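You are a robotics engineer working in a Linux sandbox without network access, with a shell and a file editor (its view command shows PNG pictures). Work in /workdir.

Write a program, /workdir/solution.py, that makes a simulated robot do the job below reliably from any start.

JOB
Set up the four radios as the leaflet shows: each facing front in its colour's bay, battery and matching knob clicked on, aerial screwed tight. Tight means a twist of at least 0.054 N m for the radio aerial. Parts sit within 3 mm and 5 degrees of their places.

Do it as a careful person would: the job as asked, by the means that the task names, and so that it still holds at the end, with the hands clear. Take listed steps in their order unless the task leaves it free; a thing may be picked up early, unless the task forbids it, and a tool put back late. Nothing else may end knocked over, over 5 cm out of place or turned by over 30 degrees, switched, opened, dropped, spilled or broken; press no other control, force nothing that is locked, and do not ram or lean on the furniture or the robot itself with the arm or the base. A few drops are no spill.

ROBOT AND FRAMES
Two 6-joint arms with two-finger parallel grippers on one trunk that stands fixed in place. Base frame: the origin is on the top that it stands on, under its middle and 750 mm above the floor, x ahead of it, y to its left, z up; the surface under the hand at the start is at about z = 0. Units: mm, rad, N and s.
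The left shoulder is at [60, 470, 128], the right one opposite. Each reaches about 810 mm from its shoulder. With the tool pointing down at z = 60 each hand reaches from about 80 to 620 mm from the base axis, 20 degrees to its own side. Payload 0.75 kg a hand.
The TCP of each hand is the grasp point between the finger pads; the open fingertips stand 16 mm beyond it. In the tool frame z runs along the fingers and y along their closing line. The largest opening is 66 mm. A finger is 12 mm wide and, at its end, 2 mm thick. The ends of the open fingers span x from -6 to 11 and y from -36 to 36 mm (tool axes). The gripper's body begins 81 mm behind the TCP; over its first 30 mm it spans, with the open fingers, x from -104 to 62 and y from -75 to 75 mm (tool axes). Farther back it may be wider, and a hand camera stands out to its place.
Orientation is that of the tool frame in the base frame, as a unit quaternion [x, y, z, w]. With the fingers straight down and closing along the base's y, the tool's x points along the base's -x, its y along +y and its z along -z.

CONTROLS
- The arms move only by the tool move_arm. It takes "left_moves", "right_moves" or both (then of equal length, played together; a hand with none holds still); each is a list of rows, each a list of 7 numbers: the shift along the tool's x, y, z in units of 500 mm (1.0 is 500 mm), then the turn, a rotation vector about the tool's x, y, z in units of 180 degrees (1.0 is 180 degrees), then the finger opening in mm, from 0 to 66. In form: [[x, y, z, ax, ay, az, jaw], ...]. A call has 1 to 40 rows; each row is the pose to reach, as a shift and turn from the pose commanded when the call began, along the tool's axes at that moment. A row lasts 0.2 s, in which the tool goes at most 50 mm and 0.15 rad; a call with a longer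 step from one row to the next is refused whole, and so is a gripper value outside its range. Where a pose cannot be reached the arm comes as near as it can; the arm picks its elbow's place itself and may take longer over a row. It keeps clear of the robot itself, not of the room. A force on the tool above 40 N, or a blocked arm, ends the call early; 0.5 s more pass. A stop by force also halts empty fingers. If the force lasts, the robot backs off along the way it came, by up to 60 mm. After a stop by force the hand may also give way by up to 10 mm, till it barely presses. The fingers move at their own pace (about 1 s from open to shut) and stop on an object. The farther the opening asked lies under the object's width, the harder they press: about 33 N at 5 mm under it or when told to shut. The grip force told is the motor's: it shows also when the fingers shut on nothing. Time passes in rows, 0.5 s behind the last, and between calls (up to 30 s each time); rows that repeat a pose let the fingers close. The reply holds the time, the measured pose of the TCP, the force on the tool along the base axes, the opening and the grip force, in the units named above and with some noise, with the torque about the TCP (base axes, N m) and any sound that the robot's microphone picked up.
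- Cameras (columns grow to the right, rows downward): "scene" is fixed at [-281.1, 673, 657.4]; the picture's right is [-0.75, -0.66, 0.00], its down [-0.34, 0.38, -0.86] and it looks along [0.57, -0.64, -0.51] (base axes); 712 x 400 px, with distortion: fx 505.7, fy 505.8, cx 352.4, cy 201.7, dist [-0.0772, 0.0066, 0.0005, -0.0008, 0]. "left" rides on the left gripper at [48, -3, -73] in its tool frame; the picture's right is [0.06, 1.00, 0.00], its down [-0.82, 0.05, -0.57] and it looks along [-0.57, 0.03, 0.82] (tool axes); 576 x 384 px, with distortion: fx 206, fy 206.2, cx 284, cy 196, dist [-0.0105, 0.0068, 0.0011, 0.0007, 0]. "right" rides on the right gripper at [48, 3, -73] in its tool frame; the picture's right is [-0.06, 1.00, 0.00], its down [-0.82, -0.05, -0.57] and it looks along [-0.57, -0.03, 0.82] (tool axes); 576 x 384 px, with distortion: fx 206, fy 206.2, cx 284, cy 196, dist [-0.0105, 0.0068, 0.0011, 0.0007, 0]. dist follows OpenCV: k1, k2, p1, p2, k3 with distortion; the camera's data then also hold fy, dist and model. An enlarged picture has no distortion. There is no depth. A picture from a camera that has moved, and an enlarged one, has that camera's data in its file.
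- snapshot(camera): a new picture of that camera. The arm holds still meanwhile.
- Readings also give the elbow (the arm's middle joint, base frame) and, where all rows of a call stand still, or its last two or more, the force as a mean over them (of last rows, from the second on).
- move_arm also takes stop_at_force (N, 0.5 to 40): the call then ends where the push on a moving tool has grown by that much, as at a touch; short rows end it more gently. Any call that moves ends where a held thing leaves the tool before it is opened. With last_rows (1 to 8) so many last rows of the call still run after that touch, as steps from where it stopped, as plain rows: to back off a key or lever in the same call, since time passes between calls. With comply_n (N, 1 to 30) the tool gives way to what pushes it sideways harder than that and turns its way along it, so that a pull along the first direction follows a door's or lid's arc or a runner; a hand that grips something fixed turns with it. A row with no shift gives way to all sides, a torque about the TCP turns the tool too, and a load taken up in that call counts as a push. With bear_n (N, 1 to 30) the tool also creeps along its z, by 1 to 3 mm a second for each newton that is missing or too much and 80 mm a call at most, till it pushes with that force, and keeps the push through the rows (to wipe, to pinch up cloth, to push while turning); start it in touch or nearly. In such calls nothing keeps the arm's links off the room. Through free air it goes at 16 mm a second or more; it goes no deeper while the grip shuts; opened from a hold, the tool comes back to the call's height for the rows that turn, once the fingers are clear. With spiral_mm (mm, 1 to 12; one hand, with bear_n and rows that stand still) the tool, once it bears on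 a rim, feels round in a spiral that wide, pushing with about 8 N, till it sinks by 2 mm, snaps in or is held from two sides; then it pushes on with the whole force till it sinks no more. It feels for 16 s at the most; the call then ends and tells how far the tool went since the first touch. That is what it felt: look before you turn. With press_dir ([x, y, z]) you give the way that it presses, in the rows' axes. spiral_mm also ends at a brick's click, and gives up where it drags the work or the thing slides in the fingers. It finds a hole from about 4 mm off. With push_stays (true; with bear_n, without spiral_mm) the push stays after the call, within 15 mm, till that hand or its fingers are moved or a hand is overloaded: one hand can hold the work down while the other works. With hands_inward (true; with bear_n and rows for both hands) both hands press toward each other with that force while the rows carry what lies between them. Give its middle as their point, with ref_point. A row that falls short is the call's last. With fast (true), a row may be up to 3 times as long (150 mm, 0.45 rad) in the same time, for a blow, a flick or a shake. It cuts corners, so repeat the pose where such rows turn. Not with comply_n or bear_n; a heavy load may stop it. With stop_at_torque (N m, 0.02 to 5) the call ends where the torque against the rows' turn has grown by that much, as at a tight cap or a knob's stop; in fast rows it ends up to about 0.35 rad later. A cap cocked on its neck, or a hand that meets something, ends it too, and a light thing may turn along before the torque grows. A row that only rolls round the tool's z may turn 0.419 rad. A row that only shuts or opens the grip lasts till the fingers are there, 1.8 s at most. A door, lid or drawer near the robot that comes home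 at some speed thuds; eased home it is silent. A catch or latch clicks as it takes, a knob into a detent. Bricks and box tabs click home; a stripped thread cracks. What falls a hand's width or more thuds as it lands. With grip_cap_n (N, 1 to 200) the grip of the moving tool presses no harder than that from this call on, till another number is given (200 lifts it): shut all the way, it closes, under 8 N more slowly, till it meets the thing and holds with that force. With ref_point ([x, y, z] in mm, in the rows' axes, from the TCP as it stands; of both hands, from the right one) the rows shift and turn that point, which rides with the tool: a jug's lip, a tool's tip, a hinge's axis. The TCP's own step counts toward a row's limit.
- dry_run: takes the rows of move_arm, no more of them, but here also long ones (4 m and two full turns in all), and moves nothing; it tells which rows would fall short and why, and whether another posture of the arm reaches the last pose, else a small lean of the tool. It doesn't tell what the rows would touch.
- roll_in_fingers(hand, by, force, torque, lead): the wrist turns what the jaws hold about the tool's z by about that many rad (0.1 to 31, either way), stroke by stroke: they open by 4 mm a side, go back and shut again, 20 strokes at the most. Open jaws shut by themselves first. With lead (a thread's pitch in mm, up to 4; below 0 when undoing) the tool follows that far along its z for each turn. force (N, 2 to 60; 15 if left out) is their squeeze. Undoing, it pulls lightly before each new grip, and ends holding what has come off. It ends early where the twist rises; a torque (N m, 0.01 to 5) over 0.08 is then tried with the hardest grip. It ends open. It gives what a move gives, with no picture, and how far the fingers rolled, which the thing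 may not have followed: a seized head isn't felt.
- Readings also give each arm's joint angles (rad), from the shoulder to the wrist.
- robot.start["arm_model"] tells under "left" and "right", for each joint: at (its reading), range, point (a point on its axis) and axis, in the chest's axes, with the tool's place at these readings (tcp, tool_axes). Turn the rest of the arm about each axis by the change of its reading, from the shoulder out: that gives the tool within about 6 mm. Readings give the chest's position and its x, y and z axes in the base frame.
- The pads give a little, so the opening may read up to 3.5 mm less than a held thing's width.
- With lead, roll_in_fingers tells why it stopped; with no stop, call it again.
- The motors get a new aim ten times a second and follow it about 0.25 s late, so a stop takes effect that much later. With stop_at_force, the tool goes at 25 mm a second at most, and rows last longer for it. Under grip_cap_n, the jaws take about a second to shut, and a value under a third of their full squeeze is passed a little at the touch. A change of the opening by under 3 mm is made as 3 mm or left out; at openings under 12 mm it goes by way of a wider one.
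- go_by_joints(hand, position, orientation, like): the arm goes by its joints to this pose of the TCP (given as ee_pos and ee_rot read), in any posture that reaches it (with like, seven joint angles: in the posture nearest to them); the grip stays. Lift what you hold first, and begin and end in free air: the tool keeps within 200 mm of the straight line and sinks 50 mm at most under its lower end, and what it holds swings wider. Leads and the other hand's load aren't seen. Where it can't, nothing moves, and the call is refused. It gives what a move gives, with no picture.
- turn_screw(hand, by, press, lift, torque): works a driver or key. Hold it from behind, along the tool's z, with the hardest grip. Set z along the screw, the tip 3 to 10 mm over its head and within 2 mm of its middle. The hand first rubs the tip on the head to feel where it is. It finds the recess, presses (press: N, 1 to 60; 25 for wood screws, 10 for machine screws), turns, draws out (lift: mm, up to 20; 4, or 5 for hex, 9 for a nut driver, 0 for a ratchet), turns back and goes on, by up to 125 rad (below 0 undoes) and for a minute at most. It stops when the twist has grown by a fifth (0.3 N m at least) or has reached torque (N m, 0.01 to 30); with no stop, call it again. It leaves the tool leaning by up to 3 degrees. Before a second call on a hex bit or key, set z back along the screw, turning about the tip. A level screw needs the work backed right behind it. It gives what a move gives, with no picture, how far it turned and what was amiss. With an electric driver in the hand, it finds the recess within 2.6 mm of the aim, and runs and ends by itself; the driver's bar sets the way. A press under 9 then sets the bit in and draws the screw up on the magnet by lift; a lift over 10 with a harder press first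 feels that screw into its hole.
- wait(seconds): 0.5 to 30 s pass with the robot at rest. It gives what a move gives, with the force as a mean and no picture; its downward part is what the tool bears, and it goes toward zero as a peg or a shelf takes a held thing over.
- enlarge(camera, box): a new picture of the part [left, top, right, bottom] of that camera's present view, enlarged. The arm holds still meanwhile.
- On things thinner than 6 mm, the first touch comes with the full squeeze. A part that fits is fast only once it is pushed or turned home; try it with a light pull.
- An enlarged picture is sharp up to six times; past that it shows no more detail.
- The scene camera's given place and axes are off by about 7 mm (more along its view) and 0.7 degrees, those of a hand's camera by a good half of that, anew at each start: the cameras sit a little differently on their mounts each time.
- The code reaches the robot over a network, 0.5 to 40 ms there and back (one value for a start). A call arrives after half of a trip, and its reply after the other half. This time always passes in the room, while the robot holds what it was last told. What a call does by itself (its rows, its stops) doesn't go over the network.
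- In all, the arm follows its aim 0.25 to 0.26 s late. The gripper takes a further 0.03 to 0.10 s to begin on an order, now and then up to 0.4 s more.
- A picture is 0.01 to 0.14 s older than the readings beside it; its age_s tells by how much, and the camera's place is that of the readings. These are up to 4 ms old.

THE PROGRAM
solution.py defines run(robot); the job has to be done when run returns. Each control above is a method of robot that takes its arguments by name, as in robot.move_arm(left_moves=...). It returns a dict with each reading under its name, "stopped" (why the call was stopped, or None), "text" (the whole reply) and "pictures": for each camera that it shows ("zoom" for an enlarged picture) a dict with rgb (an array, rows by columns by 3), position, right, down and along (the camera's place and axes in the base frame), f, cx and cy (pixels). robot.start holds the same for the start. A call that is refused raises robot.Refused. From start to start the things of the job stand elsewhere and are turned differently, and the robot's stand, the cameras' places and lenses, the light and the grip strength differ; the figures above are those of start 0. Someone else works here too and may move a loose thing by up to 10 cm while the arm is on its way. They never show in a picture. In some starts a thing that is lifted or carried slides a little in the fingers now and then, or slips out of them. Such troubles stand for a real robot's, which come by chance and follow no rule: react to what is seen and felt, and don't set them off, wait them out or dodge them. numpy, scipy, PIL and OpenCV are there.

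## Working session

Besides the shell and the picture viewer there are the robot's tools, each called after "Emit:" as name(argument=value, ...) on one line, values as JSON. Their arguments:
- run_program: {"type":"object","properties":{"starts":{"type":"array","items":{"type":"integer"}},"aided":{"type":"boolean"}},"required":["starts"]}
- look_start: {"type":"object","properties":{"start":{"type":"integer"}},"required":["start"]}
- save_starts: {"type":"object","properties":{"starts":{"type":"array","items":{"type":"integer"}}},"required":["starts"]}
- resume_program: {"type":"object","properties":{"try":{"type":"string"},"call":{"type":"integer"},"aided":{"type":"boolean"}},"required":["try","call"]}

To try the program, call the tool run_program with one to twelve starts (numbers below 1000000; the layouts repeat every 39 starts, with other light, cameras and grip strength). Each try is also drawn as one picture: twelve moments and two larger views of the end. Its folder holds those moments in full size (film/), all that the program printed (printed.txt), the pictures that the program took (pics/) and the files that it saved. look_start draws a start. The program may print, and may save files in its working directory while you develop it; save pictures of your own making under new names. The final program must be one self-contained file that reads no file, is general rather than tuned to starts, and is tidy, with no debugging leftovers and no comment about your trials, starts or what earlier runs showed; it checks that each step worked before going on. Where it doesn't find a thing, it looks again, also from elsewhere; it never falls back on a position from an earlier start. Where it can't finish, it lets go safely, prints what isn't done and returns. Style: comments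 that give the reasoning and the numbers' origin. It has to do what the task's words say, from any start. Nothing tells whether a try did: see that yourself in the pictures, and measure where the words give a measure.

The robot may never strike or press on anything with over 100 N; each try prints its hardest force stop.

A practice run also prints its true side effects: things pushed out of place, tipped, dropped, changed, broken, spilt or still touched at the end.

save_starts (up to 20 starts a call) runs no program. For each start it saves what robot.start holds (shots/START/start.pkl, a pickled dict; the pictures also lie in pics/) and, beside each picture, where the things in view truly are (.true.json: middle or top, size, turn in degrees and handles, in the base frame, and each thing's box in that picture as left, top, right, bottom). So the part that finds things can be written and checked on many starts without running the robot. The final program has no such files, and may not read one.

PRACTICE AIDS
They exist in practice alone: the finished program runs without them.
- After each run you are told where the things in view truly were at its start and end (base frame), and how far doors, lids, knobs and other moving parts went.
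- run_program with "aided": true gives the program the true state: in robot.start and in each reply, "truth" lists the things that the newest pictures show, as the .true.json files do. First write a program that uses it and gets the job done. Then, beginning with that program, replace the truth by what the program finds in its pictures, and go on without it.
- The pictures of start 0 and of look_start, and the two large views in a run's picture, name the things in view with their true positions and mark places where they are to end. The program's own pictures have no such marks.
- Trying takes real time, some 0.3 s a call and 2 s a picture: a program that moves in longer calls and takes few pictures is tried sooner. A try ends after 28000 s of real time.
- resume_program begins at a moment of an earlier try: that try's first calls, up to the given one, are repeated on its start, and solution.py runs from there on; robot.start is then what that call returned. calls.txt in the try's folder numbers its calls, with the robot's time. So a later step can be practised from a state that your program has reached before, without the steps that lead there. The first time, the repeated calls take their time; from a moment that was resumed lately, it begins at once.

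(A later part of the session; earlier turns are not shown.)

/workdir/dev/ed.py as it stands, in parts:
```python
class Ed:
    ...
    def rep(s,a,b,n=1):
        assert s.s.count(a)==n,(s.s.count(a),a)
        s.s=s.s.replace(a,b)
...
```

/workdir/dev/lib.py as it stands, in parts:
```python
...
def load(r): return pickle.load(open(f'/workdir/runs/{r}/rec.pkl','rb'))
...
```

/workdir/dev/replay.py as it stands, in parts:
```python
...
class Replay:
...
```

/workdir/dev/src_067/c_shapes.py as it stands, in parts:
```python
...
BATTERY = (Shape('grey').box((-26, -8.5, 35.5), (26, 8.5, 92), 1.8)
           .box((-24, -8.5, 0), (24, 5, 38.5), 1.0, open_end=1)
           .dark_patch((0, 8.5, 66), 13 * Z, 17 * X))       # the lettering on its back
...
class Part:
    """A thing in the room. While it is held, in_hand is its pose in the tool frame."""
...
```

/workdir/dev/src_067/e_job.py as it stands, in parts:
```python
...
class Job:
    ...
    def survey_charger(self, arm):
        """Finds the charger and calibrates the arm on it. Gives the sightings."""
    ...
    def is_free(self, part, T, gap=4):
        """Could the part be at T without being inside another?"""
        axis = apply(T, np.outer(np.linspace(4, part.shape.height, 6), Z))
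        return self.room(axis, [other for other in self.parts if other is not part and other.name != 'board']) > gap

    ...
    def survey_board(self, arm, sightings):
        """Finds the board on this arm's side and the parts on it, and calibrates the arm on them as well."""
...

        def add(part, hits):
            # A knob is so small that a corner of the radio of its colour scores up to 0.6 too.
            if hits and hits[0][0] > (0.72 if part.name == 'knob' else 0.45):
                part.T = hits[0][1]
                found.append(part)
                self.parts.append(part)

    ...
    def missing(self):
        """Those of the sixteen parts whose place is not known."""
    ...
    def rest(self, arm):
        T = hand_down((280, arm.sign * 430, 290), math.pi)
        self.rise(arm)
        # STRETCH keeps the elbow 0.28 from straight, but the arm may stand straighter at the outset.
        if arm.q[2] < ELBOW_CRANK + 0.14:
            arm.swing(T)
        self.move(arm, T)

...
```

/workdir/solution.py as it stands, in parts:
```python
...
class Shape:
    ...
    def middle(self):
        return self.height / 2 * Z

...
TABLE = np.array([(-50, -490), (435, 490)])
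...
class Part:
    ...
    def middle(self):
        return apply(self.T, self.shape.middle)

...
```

```bash
cd /workdir && sed -n 185,262p src/e_job.py; sed -n 356,470p src/e_job.py
```

```text
        sightings = []

        def sight(view):
            guess = charger_from_labels(view)
            if guess is None and len(sightings) >= 3:
                guess = self.charger.T
            if guess is not None:
                sighting = Sighting(view, self.charger, guess, spread(10, 10, 4, 4), reaches=(5, 4, 3, 2, 1, 1))
                if sighting.support > 0.6:
                    sightings.append(sighting)
                    if self.charger.T is None:
                        self.charger.T = upright(*sighting.T[:2, 3], 0, yaw_of(sighting.T))
                        self.parts.append(self.charger)
                    calibrate(arm, sightings, [self.charger] if arm is self.arms[0] else [])

        for x, y, yaw in ((255, 150, 180), (170, 150, 180), (340, 150, 180), (250, 60, 90), (250, 60, -90)):
            view = self.look_from(arm, self.view_pose(arm, (x, arm.sign * y, CHARGER_TOP), 340, yaw * DEG))
            if arm.mount_misfit is None:
                fingers = []
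                for opening in (24, 66):
                    arm.grip(opening)
                    fingers.append(self.enlarge(arm, (200, 100, 380, 220)))
                calibrate_mount(arm, fingers)
                view.update()
            sight(view)
            if sightings:
                break
        else:
            raise Trouble('the charger was not found')
        # Views along it, from both sides, across it and leaning, so that every joint takes several angles.
        for along, distance, yaw, pitch, roll in ((40, 250, 0, 0, 0), (20, 270, 0, -18, 0), (20, 260, 0, 12, -15),
                                                  (80, 240, 90, 0, 0), (60, 240, 180, 0, 0), (30, 270, 180, 10, 15)):
            middle, axis = apply(self.charger.T, (0, -8, CHARGER_TOP)), self.charger.T[:3, 0]
            target = middle + along * axis * np.sign(axis @ (arm.chain.shoulder - middle))
            yaw = yaw_of(self.charger.T) + (90 + yaw) * DEG
            sight(self.look_from(arm, self.view_pose(arm, target, distance, yaw, pitch * DEG, roll * DEG)))
        if len(sightings) < 4:
            raise Trouble(f'the {arm.side} arm could not be calibrated')
        return sightings

    @staticmethod
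    def room(points, things):
        """The least gap between the points and those of the things that are not in a hand."""
        return min((thing.shape.distance(apply(inverse(thing.T), points)).min()
                    for thing in things if thing.in_hand is None), default=math.inf)

    def is_free(self, part, T, gap=4):
        """Could the part be at T without being inside another?"""
        axis = apply(T, np.outer(np.linspace(4, part.shape.height, 6), Z))
        return self.room(axis, [other for other in self.parts if other is not part and other.name != 'board']) > gap

    def level_at(self, points):
        """The height of the table, a board or the charger under each point."""
        points = np.atleast_2d(points)
        levels = np.zeros(len(points))
        for part in self.parts:
            if part.name in ('board', 'charger'):
                under = part.shape.distance(apply(inverse(part.T), np.c_[points[:, :2], levels * 0 + 4])) < 0
                levels[under] = part.shape.height
        return levels

    def on_board(self, views, part, board):
        """Free places on a board where the part may stand in these views, with their scores, best first."""
        spots = likely_spots(views, part, ground_grid(board.T[:2, 3], 135, BOARD_TOP), 8)
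        spots = [spot for spot in spots if self.is_free(part, shift(*spot))][:5 if part.shape.is_round else 3]
        return [hit for hit in search(views, part, spots, self.parts) if self.is_free(part, hit[1])]

    def in_holders(self, views, T):
        """The aerials and batteries that a board at T would hold, each with its best places."""
        found = []
        for x, (name, shape, offset) in itertools.product(RING_X, HOLDERS):
            part = Part(name, shape, T=T @ shift(x + offset[0], RING_Y + offset[1], BOARD_TOP))
            part.buried = HOLDER_HEIGHT
            if self.is_free(part, part.T):
                found.append((part, search(views, part, [part.T[:3, 3]], self.parts, [yaw_of(part.T) / DEG])))
        return found

    def survey_board(self, arm, sightings):
    def find(self, part):
        """Looks for a part that was moved or dropped: around its last place, then all over the table."""
        last = np.clip(part.middle[:2], *TABLE) if part.T is not None else np.array([280, 0])
        places = sorted(itertools.product((90, 300), (-350, -117, 117, 350)), key=lambda p: np.linalg.norm(p - last))
        around = self.parts + [thing for thing in self.fixtures if thing.shape is SOCKETS]     # may hide some of it

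        def possible(T):
            return apply(T, part.shape.corners)[:, 2].min() > -5 and self.is_free(part, T, -3)

        for x, y in [last] + places:
            views = [self.snapshot(arm) for arm in self.stations(np.array([max(x, 90), y, 30]), 310, 0)]
            poses = [T for T in self.likely_poses(views, part, (x, y)) if self.is_free(part, T, -6)] if views else []
            for T in poses[:3]:
                middle = apply(T, part.shape.middle)
                close = [self.zoom(arm, [middle], 30 + part.shape.height / 3)
                         for arm in self.stations(middle, 240, -15)]
                if close:
                    merit, T = identify(close, part, middle, self.level_at(middle)[0], around, possible)
                    if merit > 0.63:    # between a true fit (0.7 and more) and stray edges (under 0.6)
                        return self.take_as(part, T)
        if part in self.parts:
            self.parts.remove(part)
        raise DeadEnd(f'the {part} was not found')

    def take_as(self, part, T):
        """Notes where a part was found. One that stands is on a level surface, or in a holder."""
        part.T, part.buried = T, 0.0
        if tilt_of(T) < LEANS:
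            level = self.level_at(T[:3, 3])[0]
            part.T = upright(*T[:2, 3], level if T[2, 3] < level + 7 else T[2, 3], yaw_of(T))
            if self.room(apply(part.T, [5 * Z]), self.fixtures) < -3:
                part.buried = HOLDER_HEIGHT

    # ---- moving about

    def raised(self, arm, T):
        """The tool pose T, or so much higher that the fingers and what they hold pass over everything."""
        tops = [apply(part.T, part.shape.corners)[:, 2].max() for part in self.parts if part.in_hand is None]
        safe = max(tops + [BOARD_TOP + RADIO.height]) + 22      # the tool may sag by 10 mm on the way
        points = [FINGERTIP * Z] if arm.held is None else apply(arm.held.in_hand, arm.held.shape.corners)
        return shift(z=max(0.0, safe - apply(T, points)[:, 2].min())) @ T

    @staticmethod
    def from_body(arm, point):
        """The level way to a point from the mast or the arm's own foot, whichever is nearer."""
        return min((point * (1, 1, 0), (point - arm.chain.shoulder) * (1, 1, 0)), key=np.linalg.norm)

    def is_allowed(self, arm, T, opening):
        """The robot stops a hand that nears its body; within 230 mm of that it is asked beforehand."""
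        if min(np.linalg.norm(self.from_body(arm, apply(T, -back * Z))) for back in (0, WRIST)) > 230:
            return True
        self.use(arm)
        return arm.may_go(T, opening)

    def move(self, arm, T, pace=35.0):
        for attempt in range(3):
            if attempt:
                # The robot has kept the hand off its body, and from there only lets it move away.
                away = unit(self.from_body(arm, apply(arm.tool, -90 * Z)))
                arm.move(shift(*15 * attempt * away + 8 * Z) @ arm.tool, 10)
            if arm.move(T, pace):
                return
            if arm.held is not None and 'left the tool' in arm.reply['text']:
                raise self.dropped(arm)
            if arm.reply['stopped']:
                break
            if np.linalg.norm(arm.miss(arm.leaned(T))[:3]) < 12:
                return
        raise Trouble(f'the {arm.side} arm was stopped on its way')

    def rise(self, arm):
        above = self.raised(arm, arm.tool)
        if above[2, 3] - arm.tool[2, 3] > 10:
            self.move(arm, above, 20)

    def rest(self, arm):
        T = hand_down((280, arm.sign * 430, 290), math.pi)
        self.rise(arm)
        # STRETCH keeps the elbow 0.28 from straight, but the arm may stand straighter at the outset.
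        if arm.q[2] < ELBOW_CRANK + 0.14:
            arm.swing(T)
        self.move(arm, T)

    def use(self, arm):
        """Sends the other arm out of this one's way."""
        if self.active not in (None, arm):
            self.rest(self.active)
        self.active = arm

    def travel(self, arm, T):
        """Up, across over everything, and down to T."""
        self.use(arm)
        self.rise(arm)
        above = self.raised(arm, T)
        if arm.held is not None and above[2, 3] - arm.tool[2, 3] > 35:
            self.move(arm, shift(z=above[2, 3] - arm.tool[2, 3]) @ arm.tool, 20)    # room to swing it upright
        self.move(arm, above)
        if above[2, 3] - T[2, 3] > 1:
            self.move(arm, T, 20)

    def clearance(self, T, opening, part=None, level=0.0):
        """The least gap between the hand at T, or on its way down there, and the things around. The
        fingers may come near to the part and to the surface, at that level, on which it rests."""
        things = [thing for thing in self.parts + self.fixtures if thing is not part]
        fingers, hand = (np.concatenate([apply(T, points) + z * Z for z in (0, 25, 50)])
                         for points in (finger_points(opening), HAND))
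        return min(self.room(fingers, [thing for thing in things if thing.shape.height > level + 3]),
                   self.room(hand, things), hand[:, 2].min())

    def approach(self, arm, part, T, opening):
        """Travels to T, from where the part is measured. As far as there is room, the fingers are wide
        open, out of the picture; else they have the given opening, or stay higher."""
        for lift, jaw in itertools.product(range(0, 121, 15), (66, opening)):
            if self.clearance(shift(z=lift) @ T, jaw, part) > 8:
                break
```

```bash
cd /workdir && grep -n "missing()" -B6 -A10 src/e_job.py | sed -n 40,140p; grep -n "HOLDERS\|RING_X\|RING_Y" src/*.py; cat dev/build.sh; cat dev/ed.py
```

```text
src/c_shapes.py:153:RING_X, RING_Y, HOLDER_HEIGHT = (-89.0, 31.0), -72.0, 13.5
src/c_shapes.py:154:HOLDERS = (('aerial', AERIAL, (0.0, 0.0)), ('battery', BATTERY, (29.0, 74.0)))
src/c_shapes.py:156:for x_ring in RING_X:
src/c_shapes.py:157:    SOCKETS.rod(x_ring, RING_Y, (0, BOARD_TOP + HOLDER_HEIGHT), (12, 12), 0.0, rims=())
src/c_shapes.py:158:    SOCKETS.box((x_ring, RING_Y + 61, 0), (x_ring + 58, RING_Y + 84, BOARD_TOP + HOLDER_HEIGHT), 0.0)
src/e_job.py:255:        for x, (name, shape, offset) in itertools.product(RING_X, HOLDERS):
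src/e_job.py:256:            part = Part(name, shape, T=T @ shift(x + offset[0], RING_Y + offset[1], BOARD_TOP))
#!/bin/bash
cd /workdir; cat src/*.py "$@" > solution.py; python -m py_compile solution.py && wc -l solution.py
class Ed:
    def __init__(s,f): s.f='/workdir/'+f;s.s=open(s.f).read()
    def __enter__(s): return s
    def __exit__(s,t,*a):
        if t is None: open(s.f,'w').write(s.s)
    def rep(s,a,b,n=1):
        assert s.s.count(a)==n,(s.s.count(a),a)
        s.s=s.s.replace(a,b)
    def span(s,a,b,new):
        i=s.s.index(a);j=s.s.index(b,i) if b else len(s.s);s.s=s.s[:i]+new+s.s[j:]
```

```bash
cd /workdir && sed -n 1,184p src/e_job.py
```

```text
# ---------------------------------------------------------------- the job

class Fit:
    """How a kind of part is held and where it belongs on the part that carries it."""

    def __init__(self, centre, off_axis, closing, width, opening, seat, entry, sunk):
        self.centre = np.array(centre, float)   # where the TCP goes, in the part's frame
        self.off_axis = off_axis                # that point's place along the tool's x
        self.closing = closing                  # tool yaws that put the pads on its faces; None if round
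        self.width, self.opening = width, opening
        self.seat = seat
        self.entry = entry                      # height over the seat at which it first meets its carrier
        self.sunk = sunk                        # and below which it stands by itself and may be let go

    def grasp(self, yaw):
        return hand_down(self.centre, yaw) @ shift(x=-self.off_axis)

    def fills(self, opening):
        """Is this what shut fingers read on the part? The pads give by up to 3.5 mm."""
        return self.width - 5 < opening < self.width + 2


FITS = {
    # By the tower's front and back, clear of the button on its side.
    'radio': Fit((0, TOWER_Y, 88), PAD_X, (0, math.pi), 21.5, 36, None, CHARGER_TOP - BAY_FLOOR, 3),
    # By its narrow sides, which stay free when it is home.
    'battery': Fit((0, 0, 88), PAD_X, (math.pi / 2, -math.pi / 2), 52, 63, shift(0, 12.0, 6.0), 36, 20),
    # The fingertips end 3.5 mm over its foot.
    'knob': Fit((0, 0, 19.5), PAD_X, None, 16.5, 28, shift(*SHAFT, TOWER_TOP), SHAFT_TOP - TOWER_TOP, 4.5),
    # Near the wrist's axis, for rolling, and with the fingertips higher than the knob beside it.
    'aerial': Fit((0, 0, 36), 1.0, None, 14, 26, shift(*STUD, TOWER_TOP), STUD_TOP - TOWER_TOP, 6.0),
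}
# Where a part that does not stand may be taken, best first, and its width there: a flat one across x or across y.
GRIPS = {
    'radio': ([((0, TOWER_Y, 88), 48), ((0, 0, 28), 56)], [((0, TOWER_Y, 88), 21.5)]),
    'battery': ([((0, 0, 78), 52), ((0, 0, 48), 52), ((0, -2, 14), 48)], [((0, 0, 78), 17), ((0, 0, 48), 17)]),
    'knob': [((0, 0, 11), 16.5)],
    'aerial': [((0, 0, 22), 14), ((0, 0, 46), 10.5), ((0, 0, 6), 14), ((0, 0, 55), 10)],
}
SNAP_FITS = ('battery', 'knob')
TIGHTEN = 0.08          # N m: well over the 0.054 asked for, and under the 0.14 at which the fingers slip
THREAD = 6 * math.pi    # the aerial seats after three turns
SLACK = 12.0            # beyond STRETCH, a lean of up to 3 degrees still reaches
LEANS = 7 * DEG         # a part that is tilted farther is not taken from straight above

# The hand behind its fingers, in the tool frame: the rail, the camera, the block opposite it, the wrist.
HAND = np.array([(x, y, z) for x in (-24, 0, 24) for y in np.linspace(-75, 75, 11) for z in (-81, -111)]
                + [(x, y, z) for x, z in ((36, -76), (50, -65), (63, -79)) for y in (-12, 12)]
                + [(x, y, z) for x, z in ((-58, -108), (-80, -106), (-104, -105), (-108, -130)) for y in (-24, 0, 24)]
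                + [(x, y, z) for x in (-35, 35) for y in (-35, 35) for z in (-150, -190, -230)], float)


def finger_points(opening):
    corners = finger_corners(opening)
    finger = np.concatenate([corners[:4] + f * (corners[4:] - corners[:4]) for f in np.linspace(0, 1, 9)])
    return np.r_[finger, finger * (1, -1, 1)]


def is_among(arm, T, known, within):
    """Is this arm's tool pose T in a list of arms and poses, to within so many rad and 12 mm?"""
    return any(arm is other and np.all(np.abs(T - U)[:3] < (within, within, within, 12)) for other, U in known)


class Hold:
    """A way to take a part that does not stand: grasp is the tool's pose in the part's frame."""

    def __init__(self, arm, grasp, width, opening, gap=0.0, merit=0.0):
        self.arm, self.grasp, self.width, self.opening = arm, grasp, width, opening
        self.gap, self.merit = gap, merit

    def flats(self, shape):
        """The attitudes in which this hold can lay a part down, with the closing line level."""
        closing = self.grasp[:3, 1]
        if abs(closing[2]) > 0.7:       # held by its ends
            return [shape.resting((hand_down(Z, 0) @ inverse(self.grasp))[:3, :3])]
        return [shape.resting(turn(closing * side * DEG)) for side in (90, -90)]


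class Job:
    def __init__(self, robot):
        self.robot = robot
        self.arms = [Arm(robot, 'right'), Arm(robot, 'left')]
        self.charger = Part('charger', CHARGER)
        self.parts = []         # everything whose place is known
        self.fixtures = [Part('feet', FEET, T=np.eye(4)), Part('mast', MAST, T=pose(turn(-19 * DEG * Y), 100 * Z)),
                         Part('leaflet', LEAFLET, T=pose(turn(30 * DEG * Y), TABLE[1, 0] * X))]
        self.active = None      # the one arm that may be away from its resting place

    # ---- looking

    def snapshot(self, arm):
        return View(arm, self.robot.snapshot(camera=arm.side)['pictures'][arm.side])

    def enlarge(self, arm, box):
        return View(arm, self.robot.enlarge(camera=arm.side, box=[int(v) for v in box])['pictures']['zoom'])

    def zoom(self, arm, points, margin):
        """An enlarged picture that takes in these points and margin mm around them."""
        lens = self.robot.start['pictures'][arm.side]
        size = np.array(lens['rgb'].shape[1::-1])
        seen = apply(inverse(arm.tool @ arm.eye()), points)
        depth = np.maximum(seen[:, 2:], 20)
        pixels = (lens['cx'], lens['cy']) + lens['f'] * seen[:, :2] / depth
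        low, high = (pixels - lens['f'] * margin / depth).min(0), (pixels + lens['f'] * margin / depth).max(0)
        half = size / 2 * np.clip(np.max((high - low) / size), 1 / 6, 1)
        middle = np.clip((low + high) / 2, half, size - half)
        return self.enlarge(arm, np.r_[middle - half, middle + half])

    def view_pose(self, arm, target, distance, yaw, pitch=0.0, roll=0.0):
        """Tool pose that puts target into the band of the picture above the fingers."""
        R = hand_down(target, yaw)[:3, :3] @ turn((roll, pitch, 0))
        sight = turn(-6 * DEG * Y) @ Z
        return pose(R, target - R @ (arm.mount[:3, 3] + distance * sight))

    def look_from(self, arm, T):
        self.travel(arm, T)
        return self.snapshot(arm)

    def check_standing(self, arm, part):
        """Measures a part from where the hand is now. False if it is not about where it was."""
        view = self.zoom(arm, apply(part.T, part.shape.edges[:, :3]), 12)
        yaws = (0,) if part.shape.is_round else (0, -5, 5, -10, 10)
        score, T = max((scan([view], part, part.T @ upright(0, 0, 0, yaw * DEG), lattice(12, 1), self.parts)
                        for yaw in yaws), key=lambda hit: hit[0])
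        if part.name == 'battery':
            T = by_lettering(view, T)
        sighting = Sighting(view, part, T, spread(3, 1.2, 0.3, 4), self.parts)
        # Of a fitted part, which cannot have gone far, a strip may be all that shows. Grey on the grey
        # table scores 0.58 at best.
        if sighting.support < 0.6 or (score < (0.35 if part.tint == 'grey' else 0.45) and part.home is None):
            return False
        part.T = sighting.T
        return True

    def check_charger(self, arm, x):
        """Measures the charger around the place x on its long axis."""
        view = self.snapshot(arm)
        sighting = Sighting(view, self.charger, self.charger.T, spread(3, 1.2, 0.3, 1), self.parts, (4, 3, 2, 1, 1))
        if sighting.support < 0.55:
            return False
        view = self.zoom(arm, apply(sighting.T, [(x + dx, y, CHARGER_TOP) for dx in (-60, 60) for y in (-50, 50)]), 5)
        close = Sighting(view, self.charger, sighting.T, spread(1, 0.7, 0.2, 0.3), self.parts, (1.5, 1, 0.7, 0.7))
        self.charger.T = close.T if close.support > 0.55 else sighting.T
        return True

    def check_held(self, arm, least=0.4):
        """Measures how the part sits in the fingers. It can only have slid or swung between the pads."""
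        part = arm.held
        if arm.width < 5:
            raise self.dropped(arm)
        # One picture tells a knob's distance only to 2 mm, so its height is mostly kept.
        doubt = spread(2, 0.3, 0.7, 3) if part.name == 'knob' else spread(2, 2, 3, 3)
        swings = (0,) if part.name == 'knob' else (0, -7, 7, -14, 14)
        moves = [pose(turn(swing * DEG * Y), (0, 0, slide)) for swing in swings for slide in range(-6, 28, 3)]
        for _ in range(3):
            view = self.zoom(arm, apply(arm.tool @ part.in_hand, part.shape.edges[:, :3]), 6)
            best = kept = Sighting(view, part, view.tool @ part.in_hand, doubt, self.parts)

            def merit(sighting):
                """A pose far from the last has to fit much better, and must not show less of the part:
                with half of it hidden, many fit a little."""
                far = np.linalg.norm(sighting.T[:3, 3] - kept.T[:3, 3]) > 4
                return sighting.support * min(1, sighting.count / (0.7 * kept.count + 1)) - (0.25 if far else 0.05)

            if kept.support < (0.9 if part.name == 'aerial' else 0.75):
                other = max((Sighting(view, part, view.tool @ move @ part.in_hand, doubt, self.parts)
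                             for move in moves + [shift(x=-2.5), shift(x=2.5)]), key=merit)
                best = other if merit(other) > kept.support else kept
            part.in_hand = inverse(view.tool) @ best.T
            if best is kept:
                break
        if best.support < least:
            raise Lost(part, 'to be made out in the fingers')

    def dropped(self, arm):
        part = arm.held
        self.hand_off(arm)
        return Lost(part, 'in the fingers any more')

    # ---- survey

    def survey_charger(self, arm):
        """Finds the charger and calibrates the arm on it. Gives the sightings."""
```

```bash
cd /workdir && grep -n "missing" src/e_job.py; sed -n '/def survey(self/,$p' src/e_job.py | head -220; tail -150 src/e_job.py
```

```text
287:            for part in self.missing():
298:    def missing(self):
1005:            for part in self.missing():
            if room > 8:
                spots.append((min(room, 60) - 0.3 * max(0, far - (420 if arm else 540)) - 0.7 * cramped, x, y))
        return [(x, y) for _, x, y in sorted(spots, reverse=True)]

    def plan(self, part, seat):
        """Arm, grasp and goal for the part's next move: its seat if one arm can carry it there, else a
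        place on the table from which one can."""
        for slack in (0.0, SLACK):
            ways = self.grasps(part, part.T, seat, slack)
            if ways:
                return *ways[0][1:], seat
            for x, y in self.free_spots(part)[:40]:
                best = None
                for yaw in (0,) if part.shape.is_round else range(0, 360, 45):
                    spot = upright(x, y, 0, yaw * DEG)
                    there, on = self.grasps(part, part.T, spot, slack - 5), self.grasps(part, spot, seat, slack - 5)
                    if there and on and on[0][0] > -3 and (best is None or there[0][0] + on[0][0] > best[0]):
                        best = there[0][0] + on[0][0], *there[0][1:], spot
                if best:
                    return best[1:]
        raise DeadEnd(f'the {part} is out of reach')

    def effort(self, part, carrier):
        """How far the nearer arm has to stretch to bring the part to that carrier."""
        tools = [T @ FITS[part.name].grasp(0) for T in (part.T, self.seat_of(part, carrier))]
        far = min(max(arm.stretch(tool) for tool in tools) for arm in self.arms)
        return far ** 2 * (1 if far < STRETCH - 2 else 4)

    def advance(self, part, carrier):
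        """Makes the next move that the part needs."""
        if part.home is not None:
            return self.secure(part)
        if tilt_of(part.T) > LEANS or not self.grasps(part, part.T, slack=SLACK):
            return self.turn_up(part)
        seat = self.seat_of(part, carrier)
        arm, grasp, goal = self.plan(part, seat)
        if self.pick(arm, part, grasp):
            if goal is seat:
                self.fit_on(arm, part, carrier)
            else:
                self.put_aside(arm, goal)

    def free_hand(self):
        """After a mishap: sets down what the hand still holds, or opens it, and takes it up."""
        arm = self.active
        if arm.held is not None:
            part = arm.held
            self.rise(arm)
            self.check_held(arm, least=0)
            hold = Hold(arm, inverse(part.in_hand), arm.width, arm.width + 14)
            ways = [np.eye(4)] + hold.flats(part.shape)
            goal = next((T for attitude in ways for T in self.placing(part, hold, attitude)), None)
            if goal is None:
                raise Trouble(f'there is no room to put the {part} down')
            self.travel(arm, shift(z=14) @ self.holding_at(arm, goal))
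            self.set_down(arm, goal)
        else:
            self.withdraw(arm, arm.tool[2, 3] + 15)

    def install(self, part, carrier):
        """Goes on until the part is fast in its place. After a mishap the hand is freed first, and what
        is lost is looked for."""
        mishaps, lost, busy = [], None, False
        part.tried.clear()
        for _ in range(16):
            try:
                if lost is self.charger:
                    self.find_charger()
                    lost = None
                if busy:
                    self.free_hand()
                    busy = False
                if lost is not None and lost.home is None:
                    self.find(lost)
                lost = None
                self.advance(part, carrier)
                if part.is_done:
                    return
            except (Trouble, self.robot.Refused) as mishap:
                mishaps.append(str(mishap))
                lost, busy = getattr(mishap, 'part', lost), True
                if len(mishaps) > 5 or isinstance(mishap, DeadEnd):
                    break
        self.free_hand()
        raise Trouble('; '.join([f'the {part} could not be fitted', *dict.fromkeys(mishaps)]))

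    def attempt(self, part, carrier):
        """One part that cannot be fitted is no reason to leave the rest, as long as the hand is free."""
        try:
            self.install(part, carrier)
        except Trouble as trouble:
            print(trouble)
            if self.active.held is not None:
                raise

    def pairs(self, name, in_order):
        """The parts of this kind that are still to be done, each with its carrier. If in_order, a radio
        that lacks an earlier part waits for it, since the later ones would be in the fingers' way."""
        kind = [part for part in self.parts if part.name == name]
        loose = [part for part in kind if part.home is None]
        earlier = list(FITS).index(name) - 1 if in_order else 0
        bare = [part for part in self.parts
                if part.name == 'radio' and part.is_done and all(other.home is not part for other in kind)
                and sum(other.home is part and other.is_done for other in self.parts) >= earlier]
        if name == 'radio':
            pairs = [(part, self.charger) for part in loose]
        elif name == 'knob':
            pairs = [(part, radio) for part in loose for radio in bare if radio.colour == part.colour]
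        else:
            count = min(len(loose), len(bare))
            pairs = min((list(zip(some, order)) for some in itertools.combinations(loose, count)
                         for order in itertools.permutations(bare, count)),
                        key=lambda pairs: sum(self.effort(*pair) for pair in pairs))
        return pairs + [(part, part.home) for part in kind if part.home is not None and not part.is_done]

    def work(self):
        for arm in self.arms:
            self.rest(arm)
        for arm in self.arms:
            self.survey_board(arm, self.survey_charger(arm))
        # What was hidden or hemmed in the first time round may be free the second, its neighbours being gone.
        for in_order in (True, False):
            for part in self.missing():
                try:
                    self.find(part)
                    self.parts.append(part)
                except Trouble as trouble:
                    print(trouble)
            for name in FITS:
                for part, carrier in self.pairs(name, in_order):
                    self.attempt(part, carrier)

    def run(self):
        try:
            self.work()
        except (Trouble, self.robot.Refused) as trouble:
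            print(trouble)
        try:
            if self.active is not None:
                self.rest(self.active)
        except (Trouble, self.robot.Refused) as trouble:
            print(trouble)
        done = {(part.name, part.colour or part.home.colour) for part in self.parts if part.is_done}
        left = [f'{colour} radio' + ('' if name == 'radio' else f"'s {name}")
                for name in FITS for colour in COLOURS if (name, colour) not in done]
        print('Not done: ' + ', '.join(left) if left else 'All four radios are set up.')


def run(robot):
    Job(robot).run()
```

```bash
cd /workdir/dev && python - <<'EOF'
from ed import Ed
with Ed('src/e_job.py') as e:
    e.rep("""        def add(part, hits):
            # A knob is so small""","""        def add(part, hits):
            # The search at an empty holder may end on a part beside it that is known already.
            hits = [hit for hit in hits if self.is_free(part, hit[1])]
            # A knob is so small""")
    e.rep("""    def find(self, part):
        \"\"\"Looks for a part that was moved or dropped: around its last place, then all over the table.\"\"\"
        last = np.clip(part.middle[:2], *TABLE) if part.T is not None else np.array([280, 0])
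""","""    def board_short_of(self, part):
        \"\"\"The middle of the board that has the fewest known parts of this kind on it or about it.\"\"\"
        boards = [other.T[:2, 3] for other in self.parts if other.name == 'board']
        kind = [other.T[:2, 3] for other in self.parts if other.name == part.name]
        return min(boards, key=lambda board: sum(np.linalg.norm(place - board) < 200 for place in kind),
                   default=TABLE.mean(0))

    def find(self, part):
        \"\"\"Looks for a part that was missed, moved or dropped: where it is likeliest, then all over the table.\"\"\"
        last = np.clip(part.middle[:2], *TABLE) if part.T is not None else self.board_short_of(part)
""")
EOF
cd /workdir; grep -n "^TABLE" src/*.py; dev/build.sh; cat dev/replay.py; ls runs | tail -30; python -m pyflakes solution.py 2>&1 | head
```

```text
src/c_shapes.py:161:TABLE = np.array([(-50, -490), (435, 490)])
2206 solution.py
# replays the survey of a recorded run offline
from lib import *
class Replay:
    def __init__(s,st,log): s.start=st;s.log=log;s.i=0;s.Refused=Exception
    def __getattr__(s,n):
        def g(**k):
            m,kk,r=s.log[s.i];s.i+=1
            assert m==n,(m,n,s.i)
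            return r
        return g
if __name__=='__main__':
    st,log,notes=load(sys.argv[1]);R=Replay(st,log);job=Job(R)
    f=search
    def search2(views,part,spots,others=(),yaws=range(0,360,15)):
        h=f(views,part,spots,others,yaws);global VIEWS;VIEWS=views
        print(R.i,part,len(views),[(round(s,2),T[:2,3].round(),round(yaw_of(T)/DEG)) for s,T in h]);return h
    import lib;lib.search=search2
    for a in job.arms: job.rest(a)
    for a in job.arms: job.survey_board(a,job.survey_charger(a))
    montage([overlay(v,[(p,p.T) for p in job.parts],job.parts) for v in VIEWS[:6]],'/workdir/pics/a.png',labels=[str(i) for i in range(6)],scale=0.85)
062_start219
062_start220
063_start30
063_start31
063_start32
063_start33
063_start34
063_start35
063_start36
063_start37
063_start38
063_start69
065_start114
065_start36
065_start70
065_start71
065_start72
065_start73
065_start74
065_start75
065_start76
065_start77
066_start59
066_start60
066_start61
066_start62
066_start63
066_start64
066_start65
066_start66
python3.13: No module named pyflakes
```

```bash
cd /workdir/dev && cat > chk68.py <<'EOF'
from replay import *
st,log,notes=load(sys.argv[1]);R=Replay(st,log);job=Job(R)
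for a in job.arms: job.rest(a)
for a in job.arms: job.survey_board(a,job.survey_charger(a))
print(sys.argv[1],R.i,len(job.parts),[str(p) for p in job.missing()])
print([(str(p),p.T[:2,3].round().tolist()) for p in job.parts if p.name in('battery','aerial')])
print(job.board_short_of(Part('battery',BATTERY)))
EOF
(for r in 065_start36 065_start70 065_start114; do timeout 400 python chk68.py $r > /tmp/$r.txt 2>&1 & done; wait); tail -n 5 /tmp/065_start*.txt
```

```text
==> /tmp/065_start114.txt <==
065_start114 62 19 []
[('aerial', [220.0, -229.0]), ('battery', [313.0, -255.0]), ('aerial', [216.0, -349.0]), ('battery', [289.0, -378.0]), ('aerial', [216.0, 381.0]), ('battery', [291.0, 357.0]), ('aerial', [222.0, 261.0]), ('battery', [298.0, 237.0])]
[ 289. -319.]

==> /tmp/065_start36.txt <==
065_start36 61 19 []
[('aerial', [220.0, -228.0]), ('battery', [313.0, -254.0]), ('aerial', [215.0, -348.0]), ('battery', [289.0, -378.0]), ('aerial', [218.0, 382.0]), ('battery', [293.0, 357.0]), ('aerial', [224.0, 262.0]), ('battery', [299.0, 237.0])]
[ 289. -319.]

==> /tmp/065_start70.txt <==
065_start70 56 19 []
[('aerial', [220.0, -226.0]), ('battery', [294.0, -254.0]), ('aerial', [219.0, -346.0]), ('battery', [293.0, -374.0]), ('aerial', [233.0, 396.0]), ('battery', [306.0, 366.0]), ('aerial', [230.0, 275.0]), ('battery', [305.0, 245.0])]
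[ 292. -313.]
```

```bash
cd /workdir && dev/build.sh && cp solution.py dev/final_068.py && rm -rf dev/src_068 && cp -r src dev/src_068 && grep -n "open(\|truth\|pickle\|savefig\|imwrite" solution.py
```

```text
2206 solution.py
```

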